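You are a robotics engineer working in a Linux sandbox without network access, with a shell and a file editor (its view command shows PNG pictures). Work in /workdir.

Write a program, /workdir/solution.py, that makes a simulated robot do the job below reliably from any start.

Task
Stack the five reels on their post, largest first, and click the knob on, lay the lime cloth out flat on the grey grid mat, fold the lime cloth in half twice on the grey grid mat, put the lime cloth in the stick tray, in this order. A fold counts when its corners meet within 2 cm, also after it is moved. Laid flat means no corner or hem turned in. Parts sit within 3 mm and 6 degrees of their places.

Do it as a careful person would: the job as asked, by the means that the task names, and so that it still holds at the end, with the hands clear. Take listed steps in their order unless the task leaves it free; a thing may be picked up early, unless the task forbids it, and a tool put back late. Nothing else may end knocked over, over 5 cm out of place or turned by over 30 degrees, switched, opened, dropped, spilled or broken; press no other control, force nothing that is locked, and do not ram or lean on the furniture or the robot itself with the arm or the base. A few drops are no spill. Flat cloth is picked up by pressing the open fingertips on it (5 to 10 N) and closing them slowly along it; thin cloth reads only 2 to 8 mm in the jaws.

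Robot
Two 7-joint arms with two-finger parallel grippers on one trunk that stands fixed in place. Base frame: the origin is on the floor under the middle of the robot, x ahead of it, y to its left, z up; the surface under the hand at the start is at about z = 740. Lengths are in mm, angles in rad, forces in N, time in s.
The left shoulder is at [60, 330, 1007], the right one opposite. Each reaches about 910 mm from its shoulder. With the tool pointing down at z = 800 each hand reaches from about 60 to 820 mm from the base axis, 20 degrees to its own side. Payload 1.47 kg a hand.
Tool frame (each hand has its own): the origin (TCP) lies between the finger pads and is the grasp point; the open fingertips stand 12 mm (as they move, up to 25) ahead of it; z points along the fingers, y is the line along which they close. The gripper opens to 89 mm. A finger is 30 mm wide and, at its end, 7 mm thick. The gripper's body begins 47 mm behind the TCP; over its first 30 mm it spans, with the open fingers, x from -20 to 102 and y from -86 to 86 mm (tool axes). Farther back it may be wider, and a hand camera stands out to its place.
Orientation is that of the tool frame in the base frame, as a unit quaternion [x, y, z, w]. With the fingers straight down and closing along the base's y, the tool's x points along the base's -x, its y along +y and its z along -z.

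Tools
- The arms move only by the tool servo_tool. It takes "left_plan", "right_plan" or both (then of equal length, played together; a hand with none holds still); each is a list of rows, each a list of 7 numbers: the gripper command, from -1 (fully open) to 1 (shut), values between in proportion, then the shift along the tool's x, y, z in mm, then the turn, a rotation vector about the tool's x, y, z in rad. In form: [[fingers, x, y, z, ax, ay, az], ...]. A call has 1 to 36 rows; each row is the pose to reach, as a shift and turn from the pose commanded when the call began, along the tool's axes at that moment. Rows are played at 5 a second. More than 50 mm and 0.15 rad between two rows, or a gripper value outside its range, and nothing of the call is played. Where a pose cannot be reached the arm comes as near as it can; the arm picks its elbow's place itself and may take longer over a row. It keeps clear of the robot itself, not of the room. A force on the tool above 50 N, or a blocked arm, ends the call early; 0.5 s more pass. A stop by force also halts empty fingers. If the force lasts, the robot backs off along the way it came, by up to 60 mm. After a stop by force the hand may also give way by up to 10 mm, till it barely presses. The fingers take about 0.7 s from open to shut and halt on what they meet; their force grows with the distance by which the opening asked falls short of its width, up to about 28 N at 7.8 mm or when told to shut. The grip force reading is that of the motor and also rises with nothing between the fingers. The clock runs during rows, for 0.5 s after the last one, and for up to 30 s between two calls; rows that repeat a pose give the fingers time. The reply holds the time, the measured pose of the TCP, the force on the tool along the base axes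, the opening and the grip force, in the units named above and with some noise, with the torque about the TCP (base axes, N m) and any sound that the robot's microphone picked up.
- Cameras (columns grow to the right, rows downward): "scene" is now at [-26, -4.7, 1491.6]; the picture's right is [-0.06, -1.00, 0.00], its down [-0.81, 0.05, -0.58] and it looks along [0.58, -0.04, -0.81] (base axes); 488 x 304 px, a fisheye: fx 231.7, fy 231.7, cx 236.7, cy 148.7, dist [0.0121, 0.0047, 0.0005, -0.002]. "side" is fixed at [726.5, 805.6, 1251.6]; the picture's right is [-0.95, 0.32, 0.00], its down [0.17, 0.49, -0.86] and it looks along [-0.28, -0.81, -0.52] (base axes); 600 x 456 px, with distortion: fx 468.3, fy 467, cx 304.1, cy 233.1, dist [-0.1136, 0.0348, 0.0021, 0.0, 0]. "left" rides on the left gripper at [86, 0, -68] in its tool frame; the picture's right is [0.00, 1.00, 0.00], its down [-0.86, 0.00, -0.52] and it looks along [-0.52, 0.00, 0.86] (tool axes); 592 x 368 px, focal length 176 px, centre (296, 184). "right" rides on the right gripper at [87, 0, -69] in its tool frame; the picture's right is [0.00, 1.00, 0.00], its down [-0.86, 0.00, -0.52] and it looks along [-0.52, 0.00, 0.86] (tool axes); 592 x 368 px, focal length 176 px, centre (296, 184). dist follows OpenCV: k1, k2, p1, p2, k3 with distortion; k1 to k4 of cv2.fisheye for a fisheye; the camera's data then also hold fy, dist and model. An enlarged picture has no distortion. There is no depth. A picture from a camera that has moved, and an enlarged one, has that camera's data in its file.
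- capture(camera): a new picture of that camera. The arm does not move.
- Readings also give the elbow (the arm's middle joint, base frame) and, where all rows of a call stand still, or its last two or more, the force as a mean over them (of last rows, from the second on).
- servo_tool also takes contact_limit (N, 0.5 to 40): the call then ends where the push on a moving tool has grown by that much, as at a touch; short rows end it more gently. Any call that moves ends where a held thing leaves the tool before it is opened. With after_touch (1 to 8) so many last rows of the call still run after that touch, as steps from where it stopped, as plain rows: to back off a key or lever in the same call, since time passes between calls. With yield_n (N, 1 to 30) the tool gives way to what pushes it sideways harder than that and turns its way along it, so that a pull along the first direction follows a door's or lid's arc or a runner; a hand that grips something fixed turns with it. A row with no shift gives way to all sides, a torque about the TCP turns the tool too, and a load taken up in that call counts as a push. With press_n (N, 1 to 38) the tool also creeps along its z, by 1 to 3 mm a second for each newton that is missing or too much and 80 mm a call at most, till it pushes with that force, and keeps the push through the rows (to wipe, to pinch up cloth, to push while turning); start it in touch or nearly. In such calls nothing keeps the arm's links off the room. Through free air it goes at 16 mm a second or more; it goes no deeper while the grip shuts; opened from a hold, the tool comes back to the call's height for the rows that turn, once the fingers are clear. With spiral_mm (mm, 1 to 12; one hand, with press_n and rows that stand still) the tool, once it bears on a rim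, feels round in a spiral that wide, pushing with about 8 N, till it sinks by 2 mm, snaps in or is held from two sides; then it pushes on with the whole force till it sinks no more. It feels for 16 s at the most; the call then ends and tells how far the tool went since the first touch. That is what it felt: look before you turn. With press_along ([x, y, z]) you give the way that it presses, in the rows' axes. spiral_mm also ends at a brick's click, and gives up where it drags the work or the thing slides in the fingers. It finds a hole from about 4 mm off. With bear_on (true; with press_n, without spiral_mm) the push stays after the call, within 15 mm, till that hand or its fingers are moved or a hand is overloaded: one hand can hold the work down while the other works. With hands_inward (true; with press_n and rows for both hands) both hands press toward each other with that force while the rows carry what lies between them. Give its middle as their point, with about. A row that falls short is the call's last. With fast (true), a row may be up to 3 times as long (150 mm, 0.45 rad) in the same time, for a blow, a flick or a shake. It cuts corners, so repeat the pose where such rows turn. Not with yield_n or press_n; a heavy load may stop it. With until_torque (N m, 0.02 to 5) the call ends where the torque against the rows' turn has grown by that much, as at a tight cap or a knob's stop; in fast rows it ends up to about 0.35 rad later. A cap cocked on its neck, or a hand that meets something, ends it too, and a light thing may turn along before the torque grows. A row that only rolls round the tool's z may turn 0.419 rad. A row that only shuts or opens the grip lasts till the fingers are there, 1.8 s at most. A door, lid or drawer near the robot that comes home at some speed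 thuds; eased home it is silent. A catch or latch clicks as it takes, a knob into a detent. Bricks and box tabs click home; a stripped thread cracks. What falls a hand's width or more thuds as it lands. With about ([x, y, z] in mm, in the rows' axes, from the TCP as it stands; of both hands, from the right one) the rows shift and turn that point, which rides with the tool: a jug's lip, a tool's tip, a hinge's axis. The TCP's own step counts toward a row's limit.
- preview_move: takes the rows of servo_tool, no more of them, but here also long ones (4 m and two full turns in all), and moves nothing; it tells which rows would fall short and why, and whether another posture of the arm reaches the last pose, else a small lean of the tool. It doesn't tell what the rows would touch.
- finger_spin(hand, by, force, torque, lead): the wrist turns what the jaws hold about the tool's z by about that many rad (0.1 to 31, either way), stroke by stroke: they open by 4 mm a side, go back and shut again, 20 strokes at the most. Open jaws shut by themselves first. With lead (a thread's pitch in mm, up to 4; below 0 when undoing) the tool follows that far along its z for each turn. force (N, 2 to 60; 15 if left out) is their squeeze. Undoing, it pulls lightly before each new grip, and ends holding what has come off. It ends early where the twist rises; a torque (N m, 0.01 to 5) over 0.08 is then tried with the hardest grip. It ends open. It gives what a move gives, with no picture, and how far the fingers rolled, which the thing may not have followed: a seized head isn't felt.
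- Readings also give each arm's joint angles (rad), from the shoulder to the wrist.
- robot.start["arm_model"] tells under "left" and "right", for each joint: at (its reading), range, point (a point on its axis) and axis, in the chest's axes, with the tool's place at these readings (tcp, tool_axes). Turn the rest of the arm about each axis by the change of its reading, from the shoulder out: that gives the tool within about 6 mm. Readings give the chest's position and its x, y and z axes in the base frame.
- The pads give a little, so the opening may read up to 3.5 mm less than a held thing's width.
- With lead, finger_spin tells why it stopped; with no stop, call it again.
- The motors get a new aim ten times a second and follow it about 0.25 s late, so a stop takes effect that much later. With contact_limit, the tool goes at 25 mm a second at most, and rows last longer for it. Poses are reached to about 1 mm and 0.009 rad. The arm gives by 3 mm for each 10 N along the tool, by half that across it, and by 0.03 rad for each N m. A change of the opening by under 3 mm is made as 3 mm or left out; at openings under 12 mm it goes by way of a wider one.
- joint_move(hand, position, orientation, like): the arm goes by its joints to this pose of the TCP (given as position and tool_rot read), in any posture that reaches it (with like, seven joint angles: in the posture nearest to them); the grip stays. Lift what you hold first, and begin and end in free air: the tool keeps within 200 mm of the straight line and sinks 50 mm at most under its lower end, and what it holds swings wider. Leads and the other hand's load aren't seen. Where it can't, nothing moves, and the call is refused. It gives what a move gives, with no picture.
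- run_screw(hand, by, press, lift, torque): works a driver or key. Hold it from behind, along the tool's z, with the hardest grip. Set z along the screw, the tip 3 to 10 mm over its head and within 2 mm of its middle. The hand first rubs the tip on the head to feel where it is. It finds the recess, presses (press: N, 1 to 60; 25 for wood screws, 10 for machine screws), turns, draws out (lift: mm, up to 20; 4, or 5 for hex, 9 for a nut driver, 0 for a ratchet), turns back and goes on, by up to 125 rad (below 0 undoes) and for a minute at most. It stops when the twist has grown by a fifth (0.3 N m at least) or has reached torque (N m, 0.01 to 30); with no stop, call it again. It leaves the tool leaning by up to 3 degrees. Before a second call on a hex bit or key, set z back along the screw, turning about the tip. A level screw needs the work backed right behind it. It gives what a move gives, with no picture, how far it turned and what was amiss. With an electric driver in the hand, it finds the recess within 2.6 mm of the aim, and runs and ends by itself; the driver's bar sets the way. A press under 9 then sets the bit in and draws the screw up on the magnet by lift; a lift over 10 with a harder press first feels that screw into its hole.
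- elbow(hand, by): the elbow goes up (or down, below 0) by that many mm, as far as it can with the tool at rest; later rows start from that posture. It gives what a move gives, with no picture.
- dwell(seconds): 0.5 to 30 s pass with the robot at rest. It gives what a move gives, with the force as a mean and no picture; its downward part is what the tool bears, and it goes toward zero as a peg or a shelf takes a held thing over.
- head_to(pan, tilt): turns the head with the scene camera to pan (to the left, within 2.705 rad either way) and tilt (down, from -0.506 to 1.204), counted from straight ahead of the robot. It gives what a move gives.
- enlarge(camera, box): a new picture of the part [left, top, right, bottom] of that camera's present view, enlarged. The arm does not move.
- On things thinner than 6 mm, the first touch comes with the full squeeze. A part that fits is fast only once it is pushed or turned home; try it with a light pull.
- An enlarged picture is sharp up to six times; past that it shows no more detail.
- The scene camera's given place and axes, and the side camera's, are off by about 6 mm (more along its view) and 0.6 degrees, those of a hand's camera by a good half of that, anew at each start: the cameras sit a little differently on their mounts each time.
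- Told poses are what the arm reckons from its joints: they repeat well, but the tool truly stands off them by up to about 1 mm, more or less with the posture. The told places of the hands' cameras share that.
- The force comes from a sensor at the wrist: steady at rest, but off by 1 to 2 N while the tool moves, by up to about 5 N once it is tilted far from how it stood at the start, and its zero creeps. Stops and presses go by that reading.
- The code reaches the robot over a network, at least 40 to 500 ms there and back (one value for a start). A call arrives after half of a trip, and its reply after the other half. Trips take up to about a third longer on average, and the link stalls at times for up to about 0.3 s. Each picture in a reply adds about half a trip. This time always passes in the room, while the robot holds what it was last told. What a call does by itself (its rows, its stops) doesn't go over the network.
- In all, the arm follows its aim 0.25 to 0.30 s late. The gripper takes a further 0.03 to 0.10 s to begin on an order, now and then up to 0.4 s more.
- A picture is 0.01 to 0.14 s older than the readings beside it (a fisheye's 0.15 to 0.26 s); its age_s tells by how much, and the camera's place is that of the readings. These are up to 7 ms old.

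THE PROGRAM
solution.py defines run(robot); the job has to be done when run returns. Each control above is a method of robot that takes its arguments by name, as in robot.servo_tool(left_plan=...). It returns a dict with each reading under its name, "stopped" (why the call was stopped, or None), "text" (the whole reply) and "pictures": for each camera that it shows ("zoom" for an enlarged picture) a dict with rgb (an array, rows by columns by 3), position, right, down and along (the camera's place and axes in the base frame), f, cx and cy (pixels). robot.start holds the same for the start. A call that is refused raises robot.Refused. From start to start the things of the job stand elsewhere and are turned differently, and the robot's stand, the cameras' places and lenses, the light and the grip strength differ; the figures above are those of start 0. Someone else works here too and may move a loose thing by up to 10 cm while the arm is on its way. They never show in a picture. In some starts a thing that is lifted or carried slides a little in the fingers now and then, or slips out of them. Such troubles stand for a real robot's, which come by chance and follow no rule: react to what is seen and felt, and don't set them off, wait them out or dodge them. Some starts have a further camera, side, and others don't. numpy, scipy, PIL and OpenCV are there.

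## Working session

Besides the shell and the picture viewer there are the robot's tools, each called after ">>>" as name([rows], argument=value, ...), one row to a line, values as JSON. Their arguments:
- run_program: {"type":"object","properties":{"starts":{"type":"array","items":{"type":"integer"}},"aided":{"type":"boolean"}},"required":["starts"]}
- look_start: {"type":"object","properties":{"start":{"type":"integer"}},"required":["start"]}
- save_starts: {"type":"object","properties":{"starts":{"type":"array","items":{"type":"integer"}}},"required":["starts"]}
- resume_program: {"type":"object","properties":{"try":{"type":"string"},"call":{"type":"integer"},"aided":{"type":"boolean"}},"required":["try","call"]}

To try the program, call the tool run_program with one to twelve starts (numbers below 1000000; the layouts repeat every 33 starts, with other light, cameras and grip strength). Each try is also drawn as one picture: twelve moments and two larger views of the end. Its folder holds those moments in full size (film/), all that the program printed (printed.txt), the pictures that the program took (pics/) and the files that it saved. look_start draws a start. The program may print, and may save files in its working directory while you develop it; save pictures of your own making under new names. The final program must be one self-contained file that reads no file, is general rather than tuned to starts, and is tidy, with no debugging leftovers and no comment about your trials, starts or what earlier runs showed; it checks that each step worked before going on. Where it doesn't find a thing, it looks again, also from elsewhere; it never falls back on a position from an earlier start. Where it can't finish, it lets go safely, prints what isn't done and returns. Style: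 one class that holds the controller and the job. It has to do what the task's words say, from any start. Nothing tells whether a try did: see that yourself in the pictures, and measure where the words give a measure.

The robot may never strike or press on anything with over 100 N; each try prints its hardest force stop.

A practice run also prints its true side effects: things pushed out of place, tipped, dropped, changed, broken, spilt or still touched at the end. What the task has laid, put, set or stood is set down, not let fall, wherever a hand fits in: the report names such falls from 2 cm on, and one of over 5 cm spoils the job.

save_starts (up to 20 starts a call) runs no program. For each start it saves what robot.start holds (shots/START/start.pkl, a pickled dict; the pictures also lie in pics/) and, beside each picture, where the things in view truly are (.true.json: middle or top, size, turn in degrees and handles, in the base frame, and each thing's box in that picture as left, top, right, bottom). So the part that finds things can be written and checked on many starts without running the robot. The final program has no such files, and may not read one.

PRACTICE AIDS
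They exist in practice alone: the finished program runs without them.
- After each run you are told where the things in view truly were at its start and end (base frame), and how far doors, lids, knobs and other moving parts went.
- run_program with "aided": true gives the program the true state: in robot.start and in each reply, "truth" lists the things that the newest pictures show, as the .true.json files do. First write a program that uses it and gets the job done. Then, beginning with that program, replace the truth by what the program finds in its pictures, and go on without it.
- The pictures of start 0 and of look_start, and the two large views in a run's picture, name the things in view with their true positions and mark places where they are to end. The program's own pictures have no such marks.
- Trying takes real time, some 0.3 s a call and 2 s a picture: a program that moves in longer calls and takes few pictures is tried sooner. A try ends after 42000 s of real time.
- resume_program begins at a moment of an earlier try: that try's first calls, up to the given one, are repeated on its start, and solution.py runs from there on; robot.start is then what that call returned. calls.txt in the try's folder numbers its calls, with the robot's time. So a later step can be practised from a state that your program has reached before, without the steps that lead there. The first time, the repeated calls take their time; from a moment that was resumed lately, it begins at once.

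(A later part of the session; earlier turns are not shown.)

```bash
cd /workdir && ls && ls dev && wc -l dev/*.py
```

```text
dev
devonly.py
mk.sh
mont.py
pics
runs
shots
solution.py
start0
summ.py
aid.py
base.py
cloth.py
core.py
ctl.py
e1.py
e10.py
e11.py
e12.py
e13.py
e14.py
e15.py
e16.py
e17.py
e18.py
e19.py
e2.py
e20.py
e21.py
e22.py
e23.py
e24.py
e3.py
e4.py
e5.py
e6.py
e7.py
e8.py
e9.py
flat.py
rect.py
see.py
t.py
vis.py
   49 dev/aid.py
  196 dev/base.py
   27 dev/cloth.py
  126 dev/core.py
  205 dev/ctl.py
   37 dev/e1.py
   25 dev/e10.py
    9 dev/e11.py
   30 dev/e12.py
   20 dev/e13.py
   41 dev/e14.py
   18 dev/e15.py
   34 dev/e16.py
   24 dev/e17.py
   16 dev/e18.py
   36 dev/e19.py
   26 dev/e2.py
   25 dev/e20.py
   85 dev/e21.py
   55 dev/e22.py
   46 dev/e23.py
   41 dev/e24.py
   25 dev/e3.py
    9 dev/e4.py
   24 dev/e5.py
   32 dev/e6.py
   18 dev/e7.py
   27 dev/e8.py
   20 dev/e9.py
    9 dev/flat.py
   29 dev/rect.py
   55 dev/see.py
    8 dev/t.py
   61 dev/vis.py
 1488 total
```

```bash
cd /workdir && cat dev/core.py dev/vis.py dev/ctl.py
```

```text
"""Stack the reels, click the knob on, fold the lime cloth twice and put it in the tray."""
from itertools import combinations

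import cv2
import numpy as np
from scipy import ndimage
from scipy.optimize import least_squares
from scipy.spatial.transform import Rotation

HANDS = ('left', 'right')
SHOULDER = {'left': np.array([60., 330., 1007.]), 'right': np.array([60., -330., 1007.])}
X, Y, Z = np.eye(3)
TABLE = 740.
MAT = TABLE + 2
MAT_SIDE, TRAY_SIDE, CLOTH_SIDE = 372., 230., 302.
REEL_HEIGHT, KNOB_HEIGHT, KNOB_RADIUS = 16., 20., 12.
BASE_RADIUS, BASE_TOP, ROD_TOP = 40., TABLE + 16, TABLE + 108
TRAVEL = ROD_TOP + 70
OPEN = 89.
WRIST, ARM_REACH = 247., 638.
rad = np.radians


class Failed(Exception):
    """A step could not be done."""


def vec(*values):
    return np.array(values, float)


def at(point, z):
    return vec(point[0], point[1], z)


def norm(v):
    return float(np.linalg.norm(v))


def unit(v):
    return v / np.linalg.norm(v)


def heading(v):
    return float(np.arctan2(v[1], v[0]))


def along(angle):
    return vec(np.cos(angle), np.sin(angle), 0)


def wrap(angle):
    return (angle + np.pi) % (2 * np.pi) - np.pi


def turn(axis, angle):
    return cv2.Rodrigues(np.asarray(axis, float) * float(angle))[0]


def frame(azimuth, tilt=0.):
    """Tool axes with the camera toward the azimuth and the fingers tilted that way from straight down."""
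    c, s, ct, st = np.cos(azimuth), np.sin(azimuth), np.cos(tilt), np.sin(tilt)
    return np.array([[ct * c, s, st * c], [ct * s, -c, st * s], [st, 0, -ct]])


def finger_length(width):
    """How far the fingertips stand ahead of the TCP at this opening."""
    return float(np.sqrt(55 ** 2 - (width / 2 - 9.035) ** 2) - 30.04)


def stretch(hand, tcp, axes):
    """Distance that the arm has to span for this pose."""
    wrist = tcp - WRIST * axes[:, 2] - SHOULDER[hand]
    ahead = wrist @ axes[:, 2]
    return float(np.hypot(ahead, norm(wrist - ahead * axes[:, 2]) - 76))


def hand_spheres(width):
    """The gripper, its camera and the wrist as spheres (x, y, z, radius) in the tool frame."""
    tip, half = finger_length(width), width / 2
    spheres = [(86, 0, -68, 20), (65, 0, -100, 10), (-35, 0, -100, 22)]
    spheres += [(0, 0, z, 50) for z in (-125, -165, -205, -245)]
    for side in (-1, 1):
        spheres += [(x, side * (half + 4), tip - 4, 5) for x in (-11, 0, 11)]
        spheres += [(x, side * (half + 7), tip - back, 8) for x in (-8, 8) for back in (16, 30, 44)]
        spheres += [(0, side * (half + 24), -45, 18), (0, side * 12, -70, 22), (0, side * 32, -85, 26)]
    return np.array(spheres, float)


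def forward_kinematics(model, joints):
    """Tool pose, joint axes and points on them, in the chest's frame."""
    rotation, shift, axes, points = np.eye(3), np.zeros(3), [], []
    for axis, point, change in zip(np.array(model['axis']), np.array(model['point']), joints - model['at']):
        axes.append(rotation @ axis)
        points.append(rotation @ point + shift)
        step = turn(unit(axis), change)
        shift = rotation @ (point - step @ point) + shift
        rotation = rotation @ step
    return rotation @ model['tcp'] + shift, rotation @ np.array(model['tool_axes']).T, np.array(axes), np.array(points)


def project(picture, points):
    """Pixel columns and rows of base-frame points."""
    local = (np.asarray(points, float) - picture['position']) @ picture['axes']
    x, y, z = local[..., 0], local[..., 1], local[..., 2]
    if picture.get('model') == 'fisheye':
        radius = np.hypot(x, y) + 1e-9
        angle = np.arctan2(radius, z)
        scale = angle * np.polyval([*picture['dist'][::-1], 1], angle ** 2) / radius
    else:
        scale = 1 / np.maximum(z, 1e-3)
    return picture['cx'] + picture['f'] * x * scale, picture['cy'] + picture['f'] * y * scale


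def onto_plane(origin, points, z):
    """Where the rays from the origin through the points meet the height z."""
    rays = np.asarray(points, float) - origin
    return origin + rays * ((z - origin[2]) / rays[..., 2])[..., None]


def sample(picture, points):
    """Colours at a two-dimensional array of base-frame points; NaN outside the picture."""
    u, v = project(picture, points)
    return cv2.remap(picture['rgb'].astype(np.float32), u.astype(np.float32), v.astype(np.float32),
                     cv2.INTER_LINEAR, borderValue=(np.nan,) * 3)



def top_view(picture, centre, half, z, scale=1.):
    """The picture redrawn on the level z round the centre, and the place of each pixel; rows go along x."""
    steps = np.arange(-half, half, 1 / scale)
    x, y = np.meshgrid(centre[0] + steps, centre[1] + steps, indexing='ij')
    places = np.stack([x, y, np.full_like(x, z)], -1)
    return sample(picture, places), places


def relief(colours):
    """Fine detail of a picture as bytes, whatever the light."""
    grey = np.log(np.nan_to_num(colours.mean(2)) + 8)
    return np.clip(128 + 500 * (ndimage.gaussian_filter(grey, 1) - ndimage.gaussian_filter(grey, 5)), 0, 255).astype(np.uint8)


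def lime(colours):
    """Above zero where the colour is that of the cloth."""
    red, green, blue = np.moveaxis(ndimage.gaussian_filter(np.nan_to_num(colours), (.7, .7, 0)), -1, 0)
    return np.minimum(.62 * green - blue, 1.04 * green - red) / (green + 20) - .02


def meet(first, second):
    """Where the straight lines through two sets of points cross."""
    ways = [np.linalg.svd(points - points.mean(0), full_matrices=False)[2][0] for points in (first, second)]
    shares = np.linalg.lstsq(np.array([ways[0], -ways[1]]).T, second.mean(0) - first.mean(0), rcond=None)[0]
    return first.mean(0) + shares[0] * ways[0]


class Outline:
    """The cloth's outline as seen from above, anticlockwise, with its tips."""

    def __init__(self, colours, places):
        labels, count = ndimage.label(ndimage.binary_opening(lime(colours) > 0, iterations=2) , np.ones((3, 3)))
        if not count:
            raise Failed('the cloth is not in view')
        body = labels == 1 + np.argmax(np.bincount(labels.ravel())[1:])
        body = ndimage.binary_fill_holes(ndimage.binary_dilation(body, iterations=4) & (lime(colours) > 0))
        self.whole = not np.isnan(colours[ndimage.binary_dilation(body, iterations=3)]).any() and body[1:-1, 1:-1].sum() == body.sum()
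        self.area, self.centre = float(body.sum()), places[body].mean(0)
        contour = max(cv2.findContours(body.astype(np.uint8), cv2.RETR_EXTERNAL, cv2.CHAIN_APPROX_NONE)[0], key=len)[:, 0]
        edge = ndimage.gaussian_filter1d(places[contour[:, 1], contour[:, 0]], 1.5, axis=0, mode='wrap')
        if np.cross(edge, np.roll(edge, -1, 0))[:, 2].sum() < 0:
            edge = edge[::-1]
        run = np.r_[0, np.cumsum(np.linalg.norm(np.roll(edge, -1, 0) - edge, axis=1))]
        self.edge = np.array([np.interp(np.arange(run[-1]), run[:-1], axis, period=run[-1]) for axis in edge.T]).T
        before, after = self.edge - np.roll(self.edge, 22, 0), np.roll(self.edge, -22, 0) - self.edge
        bend = np.arctan2(np.cross(before, after)[:, 2], (before * after).sum(1))
        self.tips = []
        for index in np.flatnonzero((bend == ndimage.maximum_filter1d(bend, 45, mode='wrap')) & (bend > rad(38))):
            sides = [self.edge.take(index + way * np.arange(6, 30), 0, mode='wrap') for way in (-1, 1)]
            place, nearest = meet(*sides), self.edge[index]
            sharp = norm(place - nearest) < 5
            self.tips.append(dict(index=index, place=place if sharp else nearest, sharp=sharp, bend=bend[index],
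                                  outward=unit(unit(before[index]) - unit(after[index]))))

    def between(self, first, second):
        """How far the outline stands out from the straight line between two tips."""
        count = (second['index'] - first['index']) % len(self.edge)
        points = self.edge.take(first['index'] + np.arange(count + 1), 0, mode='wrap')
        return (points - first['place']) @ np.cross(unit(second['place'] - first['place']), Z)

class Job:
    def __init__(self, robot):
        self.robot = robot
        self.state = robot.start
        self.model = robot.start['arm_model']
        self.chest = np.array(robot.start['chest position'])
        self.opening = {hand: OPEN for hand in HANDS}
        self.mount = {hand: np.zeros(6) for hand in HANDS}
        self.parked = set()
        self.post = self.mat = self.tray = None
        self.parts = []
        self.clutter = []
        self.stacked = 0

    # ---- arms

    def call(self, name, **arguments):
        reply = getattr(self.robot, name)(**arguments)
        if 'left_position' in reply:
            self.state = reply
        return reply

    def tcp(self, hand):
        return np.array(self.state[hand + '_position'], float)

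    def axes(self, hand):
        return Rotation.from_quat(self.state[hand + '_tool_rot']).as_matrix()

    def width(self, hand):
        return self.state[hand + '_grip_width']

    def tip(self, hand):
        return self.tcp(hand) + self.axes(hand)[:, 2] * finger_length(self.opening[hand])

    def play(self, paths, **options):
        """Plays equally long lists of (TCP, axes, opening); returns why it was stopped, if it was."""
        self.parked -= set(paths)
        for first in range(0, len(next(iter(paths.values()))), 36):
            plans = {}
            for hand, path in paths.items():
                origin, axes, rows = self.tcp(hand), self.axes(hand), path[first:first + 36]
                plans[hand + '_plan'] = [
                    [float(np.clip(1 - 2 * width / OPEN, -1, 1)), *((point - origin) @ axes).tolist(),
                     *Rotation.from_matrix(axes.T @ goal).as_rotvec().tolist()] for point, goal, width in rows]
                self.opening[hand] = rows[-1][2]
            stopped = self.call('servo_tool', **plans, **options)['stopped']
            if stopped:
                return stopped
        return None

    def move(self, routes, step=30., **options):
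        """Leads the fingertips of one or both hands along lists of (point, axes)."""
        now = {hand: (self.tip(hand), self.axes(hand)) for hand in routes}
        paths = {hand: [] for hand in routes}
        for goals in zip(*routes.values()):
            goals = dict(zip(routes, goals))
            turns = {hand: Rotation.from_matrix(now[hand][1].T @ goals[hand][1]).as_rotvec() for hand in routes}
            count = 1 + int(max(max(norm(goals[h][0] - now[h][0]) / step, norm(turns[h]) / .11) for h in routes))
            for hand, path in paths.items():
                width = self.opening[hand]
                for share in np.arange(1, count + 1) / count:
                    axes = now[hand][1] @ turn(turns[hand], share)
                    point = now[hand][0] + (goals[hand][0] - now[hand][0]) * share
                    path.append((point - axes[:, 2] * finger_length(width), axes, width))
            now = goals
        return self.play(paths, **options)

    def go(self, hand, point, axes=None, step=30., **options):
        return self.move({hand: [(point, self.axes(hand) if axes is None else axes)]}, step, **options)

    def grip(self, widths, rows=1, **options):
        """Sets the openings with the arms standing still."""
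        return self.play({hand: [(self.tcp(hand), self.axes(hand), width)] * rows
                          for hand, width in widths.items()}, **options)

    def posture(self, hand, point, axes):
        """Joint angles with the elbow up that put the fingertips at the point, or None."""
        tcp = point - axes[:, 2] * finger_length(self.opening[hand])
        if stretch(hand, tcp, axes) > ARM_REACH:
            return None
        model, side = self.model[hand], 1 if hand == 'right' else -1
        outward = heading(tcp - WRIST * axes[:, 2] - SHOULDER[hand])
        roll = wrap(outward - np.arctan2(axes[0, 1], -axes[1, 1]))
        joints = vec(side * outward, .4, 0, 1.8, 0, .9, side * roll)
        low, high = np.array(model['range']).T + [[.08], [-.08]]
        low[3] = .45
        for _ in range(40):
            place, rotation, joint_axes, points = forward_kinematics(model, joints)
            error = np.r_[(tcp - self.chest - place) / 300, Rotation.from_matrix(axes @ rotation.T).as_rotvec()]
            if norm(error) < 2e-3:
                return joints
            jacobian = np.vstack([np.cross(joint_axes, place - points).T / 300, joint_axes.T])
            jacobian[:, 2] = 0
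            change = jacobian.T @ np.linalg.solve(jacobian @ jacobian.T + 1e-3 * np.eye(6), error)
            joints = np.clip(joints + change * min(1, .4 / np.abs(change).max()), low, high)
        return None

    def within_reach(self, hand, point, axes):
        """The point, drawn toward the shoulder as far as the arm's length asks for."""
        inward = unit(at(SHOULDER[hand] - point, 0))
        while stretch(hand, point - axes[:, 2] * finger_length(self.opening[hand]), axes) > ARM_REACH - 4:
            point = point + 3 * inward
        return point

    def rise(self, *hands):
        """Lifts the hands to where they pass over everything."""
        routes = {}
        for hand in hands:
            tip, axes = self.tip(hand), self.axes(hand)
            if tip[2] < TRAVEL - 15:
                routes[hand] = [(self.within_reach(hand, at(tip, z), axes), axes)
                                for z in (min(tip[2] + 45, TRAVEL), TRAVEL)]
        if routes:
            self.move(routes)

    def swing(self, hand, point, axes):
        """Goes over everything to the point, or to above it, and arrives in a known posture."""
        self.rise(hand)
        point = self.within_reach(hand, at(point, max(point[2], TRAVEL)), axes)
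        joints = self.posture(hand, point, axes)
        if joints is None:
            raise Failed('the %s arm has no posture for a pose' % hand)
        tcp = point - axes[:, 2] * finger_length(self.opening[hand])
        self.parked.discard(hand)
        self.call('joint_move', hand=hand, position=tcp.tolist(),
                  orientation=Rotation.from_matrix(axes).as_quat().tolist(), like=joints.tolist())

    def fly(self, hand, point, axes):
        self.swing(hand, point, axes)
        if point[2] < TRAVEL:
            self.go(hand, self.within_reach(hand, point, axes), axes)

    def park(self, *hands):
        """Takes the hands to the sides, out of each other's way and out of the head's view."""
        self.rise(*hands)
        for hand in set(hands) - self.parked:
            outward = rad(65 if hand == 'left' else -65)
            self.swing(hand, at(SHOULDER[hand] + 330 * along(outward), 1040), frame(outward))
            self.parked.add(hand)

    def use(self, hand):
        self.park(*(other for other in HANDS if other != hand))

    def obstacles(self, skip=None):
        """Everything that stands on the table as upright cylinders (x, y, radius, top)."""
        cylinders = [(*part['place'][:2], part['radius'], TABLE + part['height'])
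                     for part in self.parts if part is not skip]
        if skip is not self.post:
            cylinders += [(*self.post[:2], BASE_RADIUS, BASE_TOP), (*self.post[:2], KNOB_RADIUS, ROD_TOP + 12),
                          (*self.post[:2], 29, BASE_TOP + self.stacked * REEL_HEIGHT)]
        centre, yaw = self.tray
        for side in yaw + np.arange(4) * np.pi / 2:
            for offset in np.linspace(-110, 110, 19):
                cylinders.append((*(centre + 110 * along(side) + offset * along(side + np.pi / 2))[:2], 7, TABLE + 24))
        return np.array(cylinders + self.clutter)

    def clearance(self, point, axes, width, cylinders):
        """Least distance from the hand, with its fingertips at the point, to the cylinders and the wall."""
        spheres = hand_spheres(width)
        centres = point + (spheres[:, :3] - Z * finger_length(width)) @ axes.T
        beside = np.linalg.norm(centres[:, None, :2] - cylinders[:, :2], axis=2) - cylinders[:, 2]
        above = centres[:, None, 2] - cylinders[:, 3]
        gaps = np.hypot(np.maximum(beside, 0), np.maximum(above, 0)) - spheres[:, 3:]
        return min(gaps.min(), (self.mat[0] + 305 - centres[:, 0] - spheres[:, 3]).min())

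    # ---- cameras

    def corrected(self, camera, picture):
        """The picture with its axes as a matrix and, for a hand's camera, with the calibrated mount."""
        picture = dict(picture, position=np.array(picture['position'], float),
                       axes=np.array([picture['right'], picture['down'], picture['along']], float).T)
        if camera in HANDS:
            tool, mount = self.axes(camera), self.mount[camera]
            picture['position'] += tool @ mount[:3]
            picture['axes'] = turn(tool @ mount[3:], 1) @ picture['axes']
        return picture

    def look(self, camera, point, radius):
        """An enlarged picture of the disc with this radius round the point."""
        if camera == 'scene':
            view = self.head_view
        else:
            view, tool = dict(self.hand_view[camera]), self.axes(camera)
            view.update(position=self.tcp(camera) + tool @ view['position'], axes=tool @ view['axes'])
        u, v = project(view, [point + radius * along(angle) for angle in np.arange(12) * np.pi / 6])
        rows, columns = view['rgb'].shape[:2]
        box = np.clip([u.min(), v.min(), u.max(), v.max()], 0, [columns - 12, rows - 12, columns, rows])
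        box[2:] = np.maximum(box[2:], box[:2] + 12)
        reply = self.call('enlarge', camera=camera, box=[int(round(edge)) for edge in box])
        return self.corrected(camera, reply['pictures']['zoom'])

    def note_hand_cameras(self):
        """Keeps where each hand's camera is told to sit in its tool frame."""
        self.hand_view = {}
        for hand in HANDS:
            view, tool = self.corrected(hand, self.call('capture', camera=hand)['pictures'][hand]), self.axes(hand)
            self.hand_view[hand] = dict(view, position=(view['position'] - self.tcp(hand)) @ tool,
                                        axes=tool.T @ view['axes'])

    def turn_head(self, pan, tilt):
        self.call('head_to', pan=pan, tilt=tilt)
        self.call('dwell', seconds=.5)
        self.head_view = self.corrected('scene', self.call('capture', camera='scene')['pictures']['scene'])
```

```bash
cd /workdir && cat dev/see.py dev/cloth.py dev/flat.py dev/aid.py dev/e24.py; cat mk.sh mont.py
```

```text
    def calibrate(self, hand):
        """Finds how the hand's camera really sits, from views of the mat's grid as the wrist rolls."""
        self.use(hand)
        self.grip({hand: OPEN})
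        spot = self.mat + vec(-140, 140 if hand == 'left' else -140, 0)
        outward, views = heading(spot - SHOULDER[hand]), []
        for height, roll, aside in ((135, -1.4, 0), (135, 0, -60), (135, 0, 60), (135, 1.4, 0), (260, 1.4, -50), (260, -1.4, 50)):
            axes = frame(outward + roll)
            point = self.within_reach(hand, at(spot, MAT + height) + aside * along(outward + np.pi / 2), axes)
            (self.go if views else self.fly)(hand, point, axes)
            picture = self.look(hand, spot, 150)
            colours, places = top_view(picture, spot, 150, MAT, 1.5)
            clear = ndimage.binary_erosion(colours.max(2) > .5 * np.nanmedian(colours), iterations=18)
            views.append((picture['position'], self.axes(hand), relief(colours), clear))
        on_mat, matches = np.abs(places - self.mat).max(2) < MAT_SIDE / 2 - 6, []
        for first, second in combinations(views, 2):
            starts = cv2.goodFeaturesToTrack(first[2], 150, .15, 12, mask=np.uint8(on_mat & first[3] & second[3]))
            if starts is not None:
                flow = dict(nextPts=None, winSize=(25, 25), maxLevel=2)
                ends = cv2.calcOpticalFlowPyrLK(first[2], second[2], starts, **flow)[0]
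                back = cv2.calcOpticalFlowPyrLK(second[2], first[2], ends, **flow)[0]
                good = (np.abs(back - starts).max((1, 2)) < .5) & (np.abs(ends - starts).max((1, 2)) < 24)
                matches.append([(*view[:2], places[0, 0] + pixels[good, 0] @ np.array([Y, X]) / 1.5)
                                for view, pixels in ((first, starts), (second, ends))])

        def misfit(mount, scale):
            def place(position, tool, points):
                origin = position + tool @ mount[:3]
                return onto_plane(origin, origin + (points - position) @ turn(tool @ mount[3:], 1).T, MAT)
            gaps = np.concatenate([(place(*a) - place(*b))[:, :2] for a, b in matches])
            gaps /= np.sqrt(1 + (gaps ** 2).sum(1, keepdims=True) / scale ** 2)
            return np.r_[mount / np.repeat([6, .01], 3), gaps.ravel()]

        mount = np.zeros(6)
        for scale in (10, 2, .6):
            fit = least_squares(misfit, mount, x_scale=np.repeat([1, .003], 3), args=(scale,))
            mount = fit.x
        self.mount[hand] += mount
        return len(fit.fun) // 2, np.median(np.abs(fit.fun))

    def view_cloth(self, centre, radius=230):
        """The cloth's outline, seen by the right hand's camera from straight above."""
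        hand = 'right'
        self.use(hand)
        for _ in range(3):
            outward = heading(centre - SHOULDER[hand])
            axes = frame(outward, rad(15))
            self.fly(hand, at(centre, MAT + 1.75 * radius - 105) - 55 * along(outward), axes)
            picture = self.look(hand, at(centre, MAT), radius)
            outline = Outline(*top_view(picture, centre, radius + 40, MAT + 1))
            if outline.whole:
                return outline
            centre, radius = outline.centre, max(radius + 30, 230)
        raise Failed('the cloth is not wholly in view')

    # ---- cloth

    def drag(self, hand, start, stops, layers=1):
        """Presses the open fingertips lightly on the cloth and leads it through the stops (point, turn so far)."""
        turns = [angle for _, angle in stops] + [0]
        azimuth = heading(start - SHOULDER[hand]) - (max(turns) + min(turns)) / 2
        self.use(hand)
        self.fly(hand, at(start, MAT + 45), frame(azimuth))
        self.grip({hand: OPEN})
        self.go(hand, at(start, MAT + 3 + 2 * layers), frame(azimuth))
        self.grip({hand: OPEN}, 4, press_n=4)
        for point, angle in stops:
            self.move({hand: [(at(point, self.tip(hand)[2]), frame(azimuth + angle))]}, 12, press_n=4)
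        self.go(hand, self.tip(hand) + 45 * Z)

    def pinch(self, grips, width, force, steps, layers=1):
        """Gathers a ridge of cloth with each hand at its (point, axes)."""
        for hand, (point, axes) in grips.items():
            self.fly(hand, at(point, MAT + 45), axes)
        self.grip(dict.fromkeys(grips, width))
        self.move({hand: [(at(point, MAT + 3 + 2 * layers + 15 * abs(axes[2, 0])), axes)]
                   for hand, (point, axes) in grips.items()})
        self.grip(dict.fromkeys(grips, width), 4, press_n=force)
        openings = [*np.linspace(width, 14, steps + 1)[1:], 0, 0]
        self.play({hand: [(self.tcp(hand), self.axes(hand), opening) for opening in openings] for hand in grips},
                  press_n=force)

    def reaching(self, hand, point, axes):
        """The axes, tilted away from the shoulder as far as the point's distance asks for."""
        across = np.cross(unit(at(point - SHOULDER[hand], 0)), Z)
        for tilt in rad(np.arange(0, 81, 2)):
            tilted = turn(across, tilt) @ axes
            if stretch(hand, point - tilted[:, 2] * finger_length(0), tilted) < ARM_REACH - 8:
                break
        return tilted
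import pickle, time, json
from PIL import Image
np.set_printoptions(precision=1, suppress=True, linewidth=200)
class Dev(Job):
    T = {}; shots = []; n = 0
    def __init__(self, robot):
        super().__init__(robot); self.t0 = time.time()
        if self.model is None: self.model = pickle.load(open('/workdir/shots/0/start.pkl', 'rb'))['arm_model']
        for t in robot.start.get('truth', []): self.T[t['name'] + ('_top' if 'top' in t else '')] = t
        for h in HANDS:
            if robot.start[h + '_grip_width'] < 80: self.opening[h] = robot.start[h + '_grip_width'] if robot.start[h + '_grip_width'] > 10 else 0
    def call(self, name, **k):
        r = super().call(name, **k)
        for t in r.get('truth', []): self.T[t['name'] + ('_top' if 'top' in t else '')] = t
        if r.get('stopped'): print('  stop:', name, r['stopped'][:80])
        if 'out of reach' in r['text']: print('  SHORT', name, [l for l in r['text'].split('\n') if 'out of reach' in l][0][:100])
        return r
    def keep(self, tag, cam, pic):
        self.shots.append(dict(tag=tag, cam=cam, pic=pic, T=dict(self.T), tcp=self.tcp(cam) if cam in HANDS else None, tool=self.axes(cam) if cam in HANDS else None))
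        self.n += 1; Image.fromarray(pic['rgb']).save('v%02d_%s.png' % (self.n, tag.replace(' ', '_')))
        pickle.dump(self.shots, open('shots.pkl', 'wb'))
    def side(self, P, size, tag):
        c = self.robot.start['pictures'].get('side')
        if c is None: return
        d = P - c['position']; x, y, z = d @ c['right'], d @ c['down'], d @ c['along']
        u, v, half = c['cx'] + c['f'] * x / z, c['cy'] + c['f'] * y / z, c['f'] * size / 2 / norm(d)
        z = self.call('enlarge', camera='side', box=[int(max(u - half, 0)), int(max(v - half * .7, 0)), int(min(u + half, 600)), int(min(v + half * .7, 456))])['pictures']['zoom']
        self.n += 1; Image.fromarray(z['rgb']).save('v%02d_%s.png' % (self.n, tag))
    def C(self, msg=None, fresh=True):
        if fresh: self.call('capture', camera='side' if 'side' in self.robot.start['pictures'] else 'scene')
        t = self.T['lime cloth']; C = np.array(t['own_corners'])
        if msg: print(msg, C.astype(int).tolist(), 'gap %.0f' % max(norm(p - q) for p in C for q in C), 'top', t['top_z'], t['lies_open'])
        return C
    def aided_scene(self):
        self.note_hand_cameras(); self.park(*HANDS); self.turn_head(-.15, .9); T = self.T
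        self.post = vec(*T['ribbon post']['centre']); self.mat = vec(*T['grey grid mat_top']['top']); self.tray = (vec(*T['stick tray_top']['top']), rad(T['stick tray_top']['yaw']))
        names = [c + ' satin reel' for c in ('purple', 'orange', 'red', 'teal', 'pink')] + ['post knob']
        self.parts = [dict(name=n, place=vec(*T[n]['centre']), radius=T[n]['size'][0] / 2, height=T[n]['size'][2]) for n in names if n in T]
    def layout(self):
        best = []
        for s in range(33):
            e = []
            for cam in ('scene', 'side', 'left', 'right'):
                try: T = json.load(open(f'/workdir/shots/{s}/pics/000_{cam}.true.json'))['things']
                except OSError: continue
                e += [norm(np.subtract(t['centre'], self.T[t['name']]['centre'])) for t in T if 'reel' in t['name'] and t['name'] in self.T]
            best.append((np.median(e), s))
        return min(best)[1]
    def st(self, msg): print(msg, *['%s %.1f/%.0f' % (h[0], self.width(h), self.state[h + '_grip_force']) for h in HANDS])
def report(j, o, msg):
    C = j.C(fresh=0); T = np.array([t['place'] for t in o.tips])
    print(msg, 'open', j.T['lime cloth']['lies_open'], 'top', j.T['lime cloth']['top_z'], 'area %.3f' % (o.area / 302 ** 2), 'bends', [int(np.degrees(t['bend'])) * (1 if t['sharp'] else -1) for t in o.tips],
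          'sides', [int(norm(C[i] - C[i - 1])) for i in range(4)], 'err', [(T[np.argmin(np.linalg.norm(T - c, axis=1))] - c)[:2].round(1).tolist() for c in C])
def spread(j, tips, inset, zr, back, W=40):
    grips = {}
    for h, t in zip(HANDS, tips):
        sg = 1 if h == 'left' else -1; out = turn(Z, sg * np.pi / 4) @ t['outward']; sidew = turn(Z, -sg * np.pi / 4) @ t['outward']
        grips[h] = (t['place'] - out * 14 - sidew * (inset + W / 2), frame(heading(-out)))
    j.pinch({h: grips[h] for h in ('right', 'left')}, W, 7, 4); j.st('shut')
    if min(map(j.width, HANDS)) < 1: j.grip(dict.fromkeys(HANDS, 40)); j.rise(*HANDS); return
    mat = j.mat; side = {'left': 1, 'right': -1}; half = norm(j.tip('left') - j.tip('right')) / 2
    def pose(h, x, z, lean=0):
        p = vec(x, mat[1] + 10 + side[h] * half, MAT + z)
        return p, j.reaching(h, p, turn(Y, rad(lean)) @ frame(0))
    def way(*pts, step=20, **k): return j.move({h: [pose(h, *p) for p in pts] for h in HANDS}, step, **k)
    j.move({h: [(j.tip(h) + 60 * Z, j.axes(h))] for h in HANDS}, 20)
    half -= 10; way((mat[0] - 60, 180), (mat[0], 330)); j.st('up')
    half = 215; s = way((mat[0], 330), step=5, contact_limit=3)
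    half = norm(j.tip('left') - j.tip('right')) / 2; print('taut', round(2 * half), [j.state[h + '_ft_force'] for h in HANDS]); half -= 4
    H = 285; x1 = mat[0] - 135
    way((x1 + H + 55, H + 30)); j.C('hang'); j.side((j.tip('left') + j.tip('right')) / 2 - 150 * Z, 500, 'hang')
    way((x1 + H + 35, H + 8), (x1 + H - 25, H - 15), (x1 + H - 65, H - 50), (x1 + 150, 135), (x1 + 35, 28, back), (x1, zr, back), step=14)
    j.grip(dict.fromkeys(HANDS, 40))
    j.move({h: [(j.tip(h) + 50 * Z, j.axes(h))] for h in HANDS}, 15)
def run(robot):
    j = Dev(robot); j.aided_scene(); mat = j.mat
    look = j.look
    def spy(cam, p, r):
        pic = look(cam, p, r); j.keep('look', cam, pic); return pic
    j.look = spy
    o = j.view_cloth(j.C().mean(0), 250); report(j, o, 'raw')
    for h in HANDS: print(h, j.calibrate(h), j.mount[h][:3], np.degrees(j.mount[h][3:]).round(2).tolist())
    o = j.view_cloth(o.centre, 250); report(j, o, 'cal')
    for par in PAR[j.layout()]:
        if len(o.tips) != 4: break
        near = sorted(sorted(o.tips, key=lambda t: t['place'][0])[:2], key=lambda t: -t['place'][1])
        spread(j, near, *par)
        o = j.view_cloth(mat, 240); report(j, o, str(par))
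    print(round(time.time() - j.t0))
PAR = {3: [(12, 5, 0), (12, 15, 0), (12, 8, 20)], 18: [(8, 15, 0), (8, 5, 0), (8, 8, -15)], 12: [(16, 8, 0), (16, 15, 0), (6, 25, 0)]}
cat dev/core.py dev/vis.py dev/ctl.py dev/see.py dev/cloth.py dev/flat.py dev/aid.py dev/$1.py > solution.py; python3 -c "import solution"
import sys,cv2,numpy as np
# mont.py out cols scale files...
out,cols,sc=sys.argv[1],int(sys.argv[2]),float(sys.argv[3])
ims=[]
for f in sys.argv[4:]:
    im=cv2.imread(f)
    if im is None: print('missing',f); continue
    im=cv2.resize(im,None,fx=sc,fy=sc,interpolation=cv2.INTER_AREA if sc<1 else cv2.INTER_CUBIC)
    t='/'.join(f.split('/')[1:])[-40:]
    cv2.putText(im,t,(3,12),0,.4,(0,0,0),3); cv2.putText(im,t,(3,12),0,.4,(255,255,255),1)
    ims.append(im)
H=max(i.shape[0] for i in ims);W=max(i.shape[1] for i in ims)
rows=(len(ims)+cols-1)//cols
M=np.zeros((rows*H,cols*W,3),np.uint8)
for k,i in enumerate(ims): M[k//cols*H:k//cols*H+i.shape[0],k%cols*W:k%cols*W+i.shape[1]]=i
cv2.imwrite(out,M)
```

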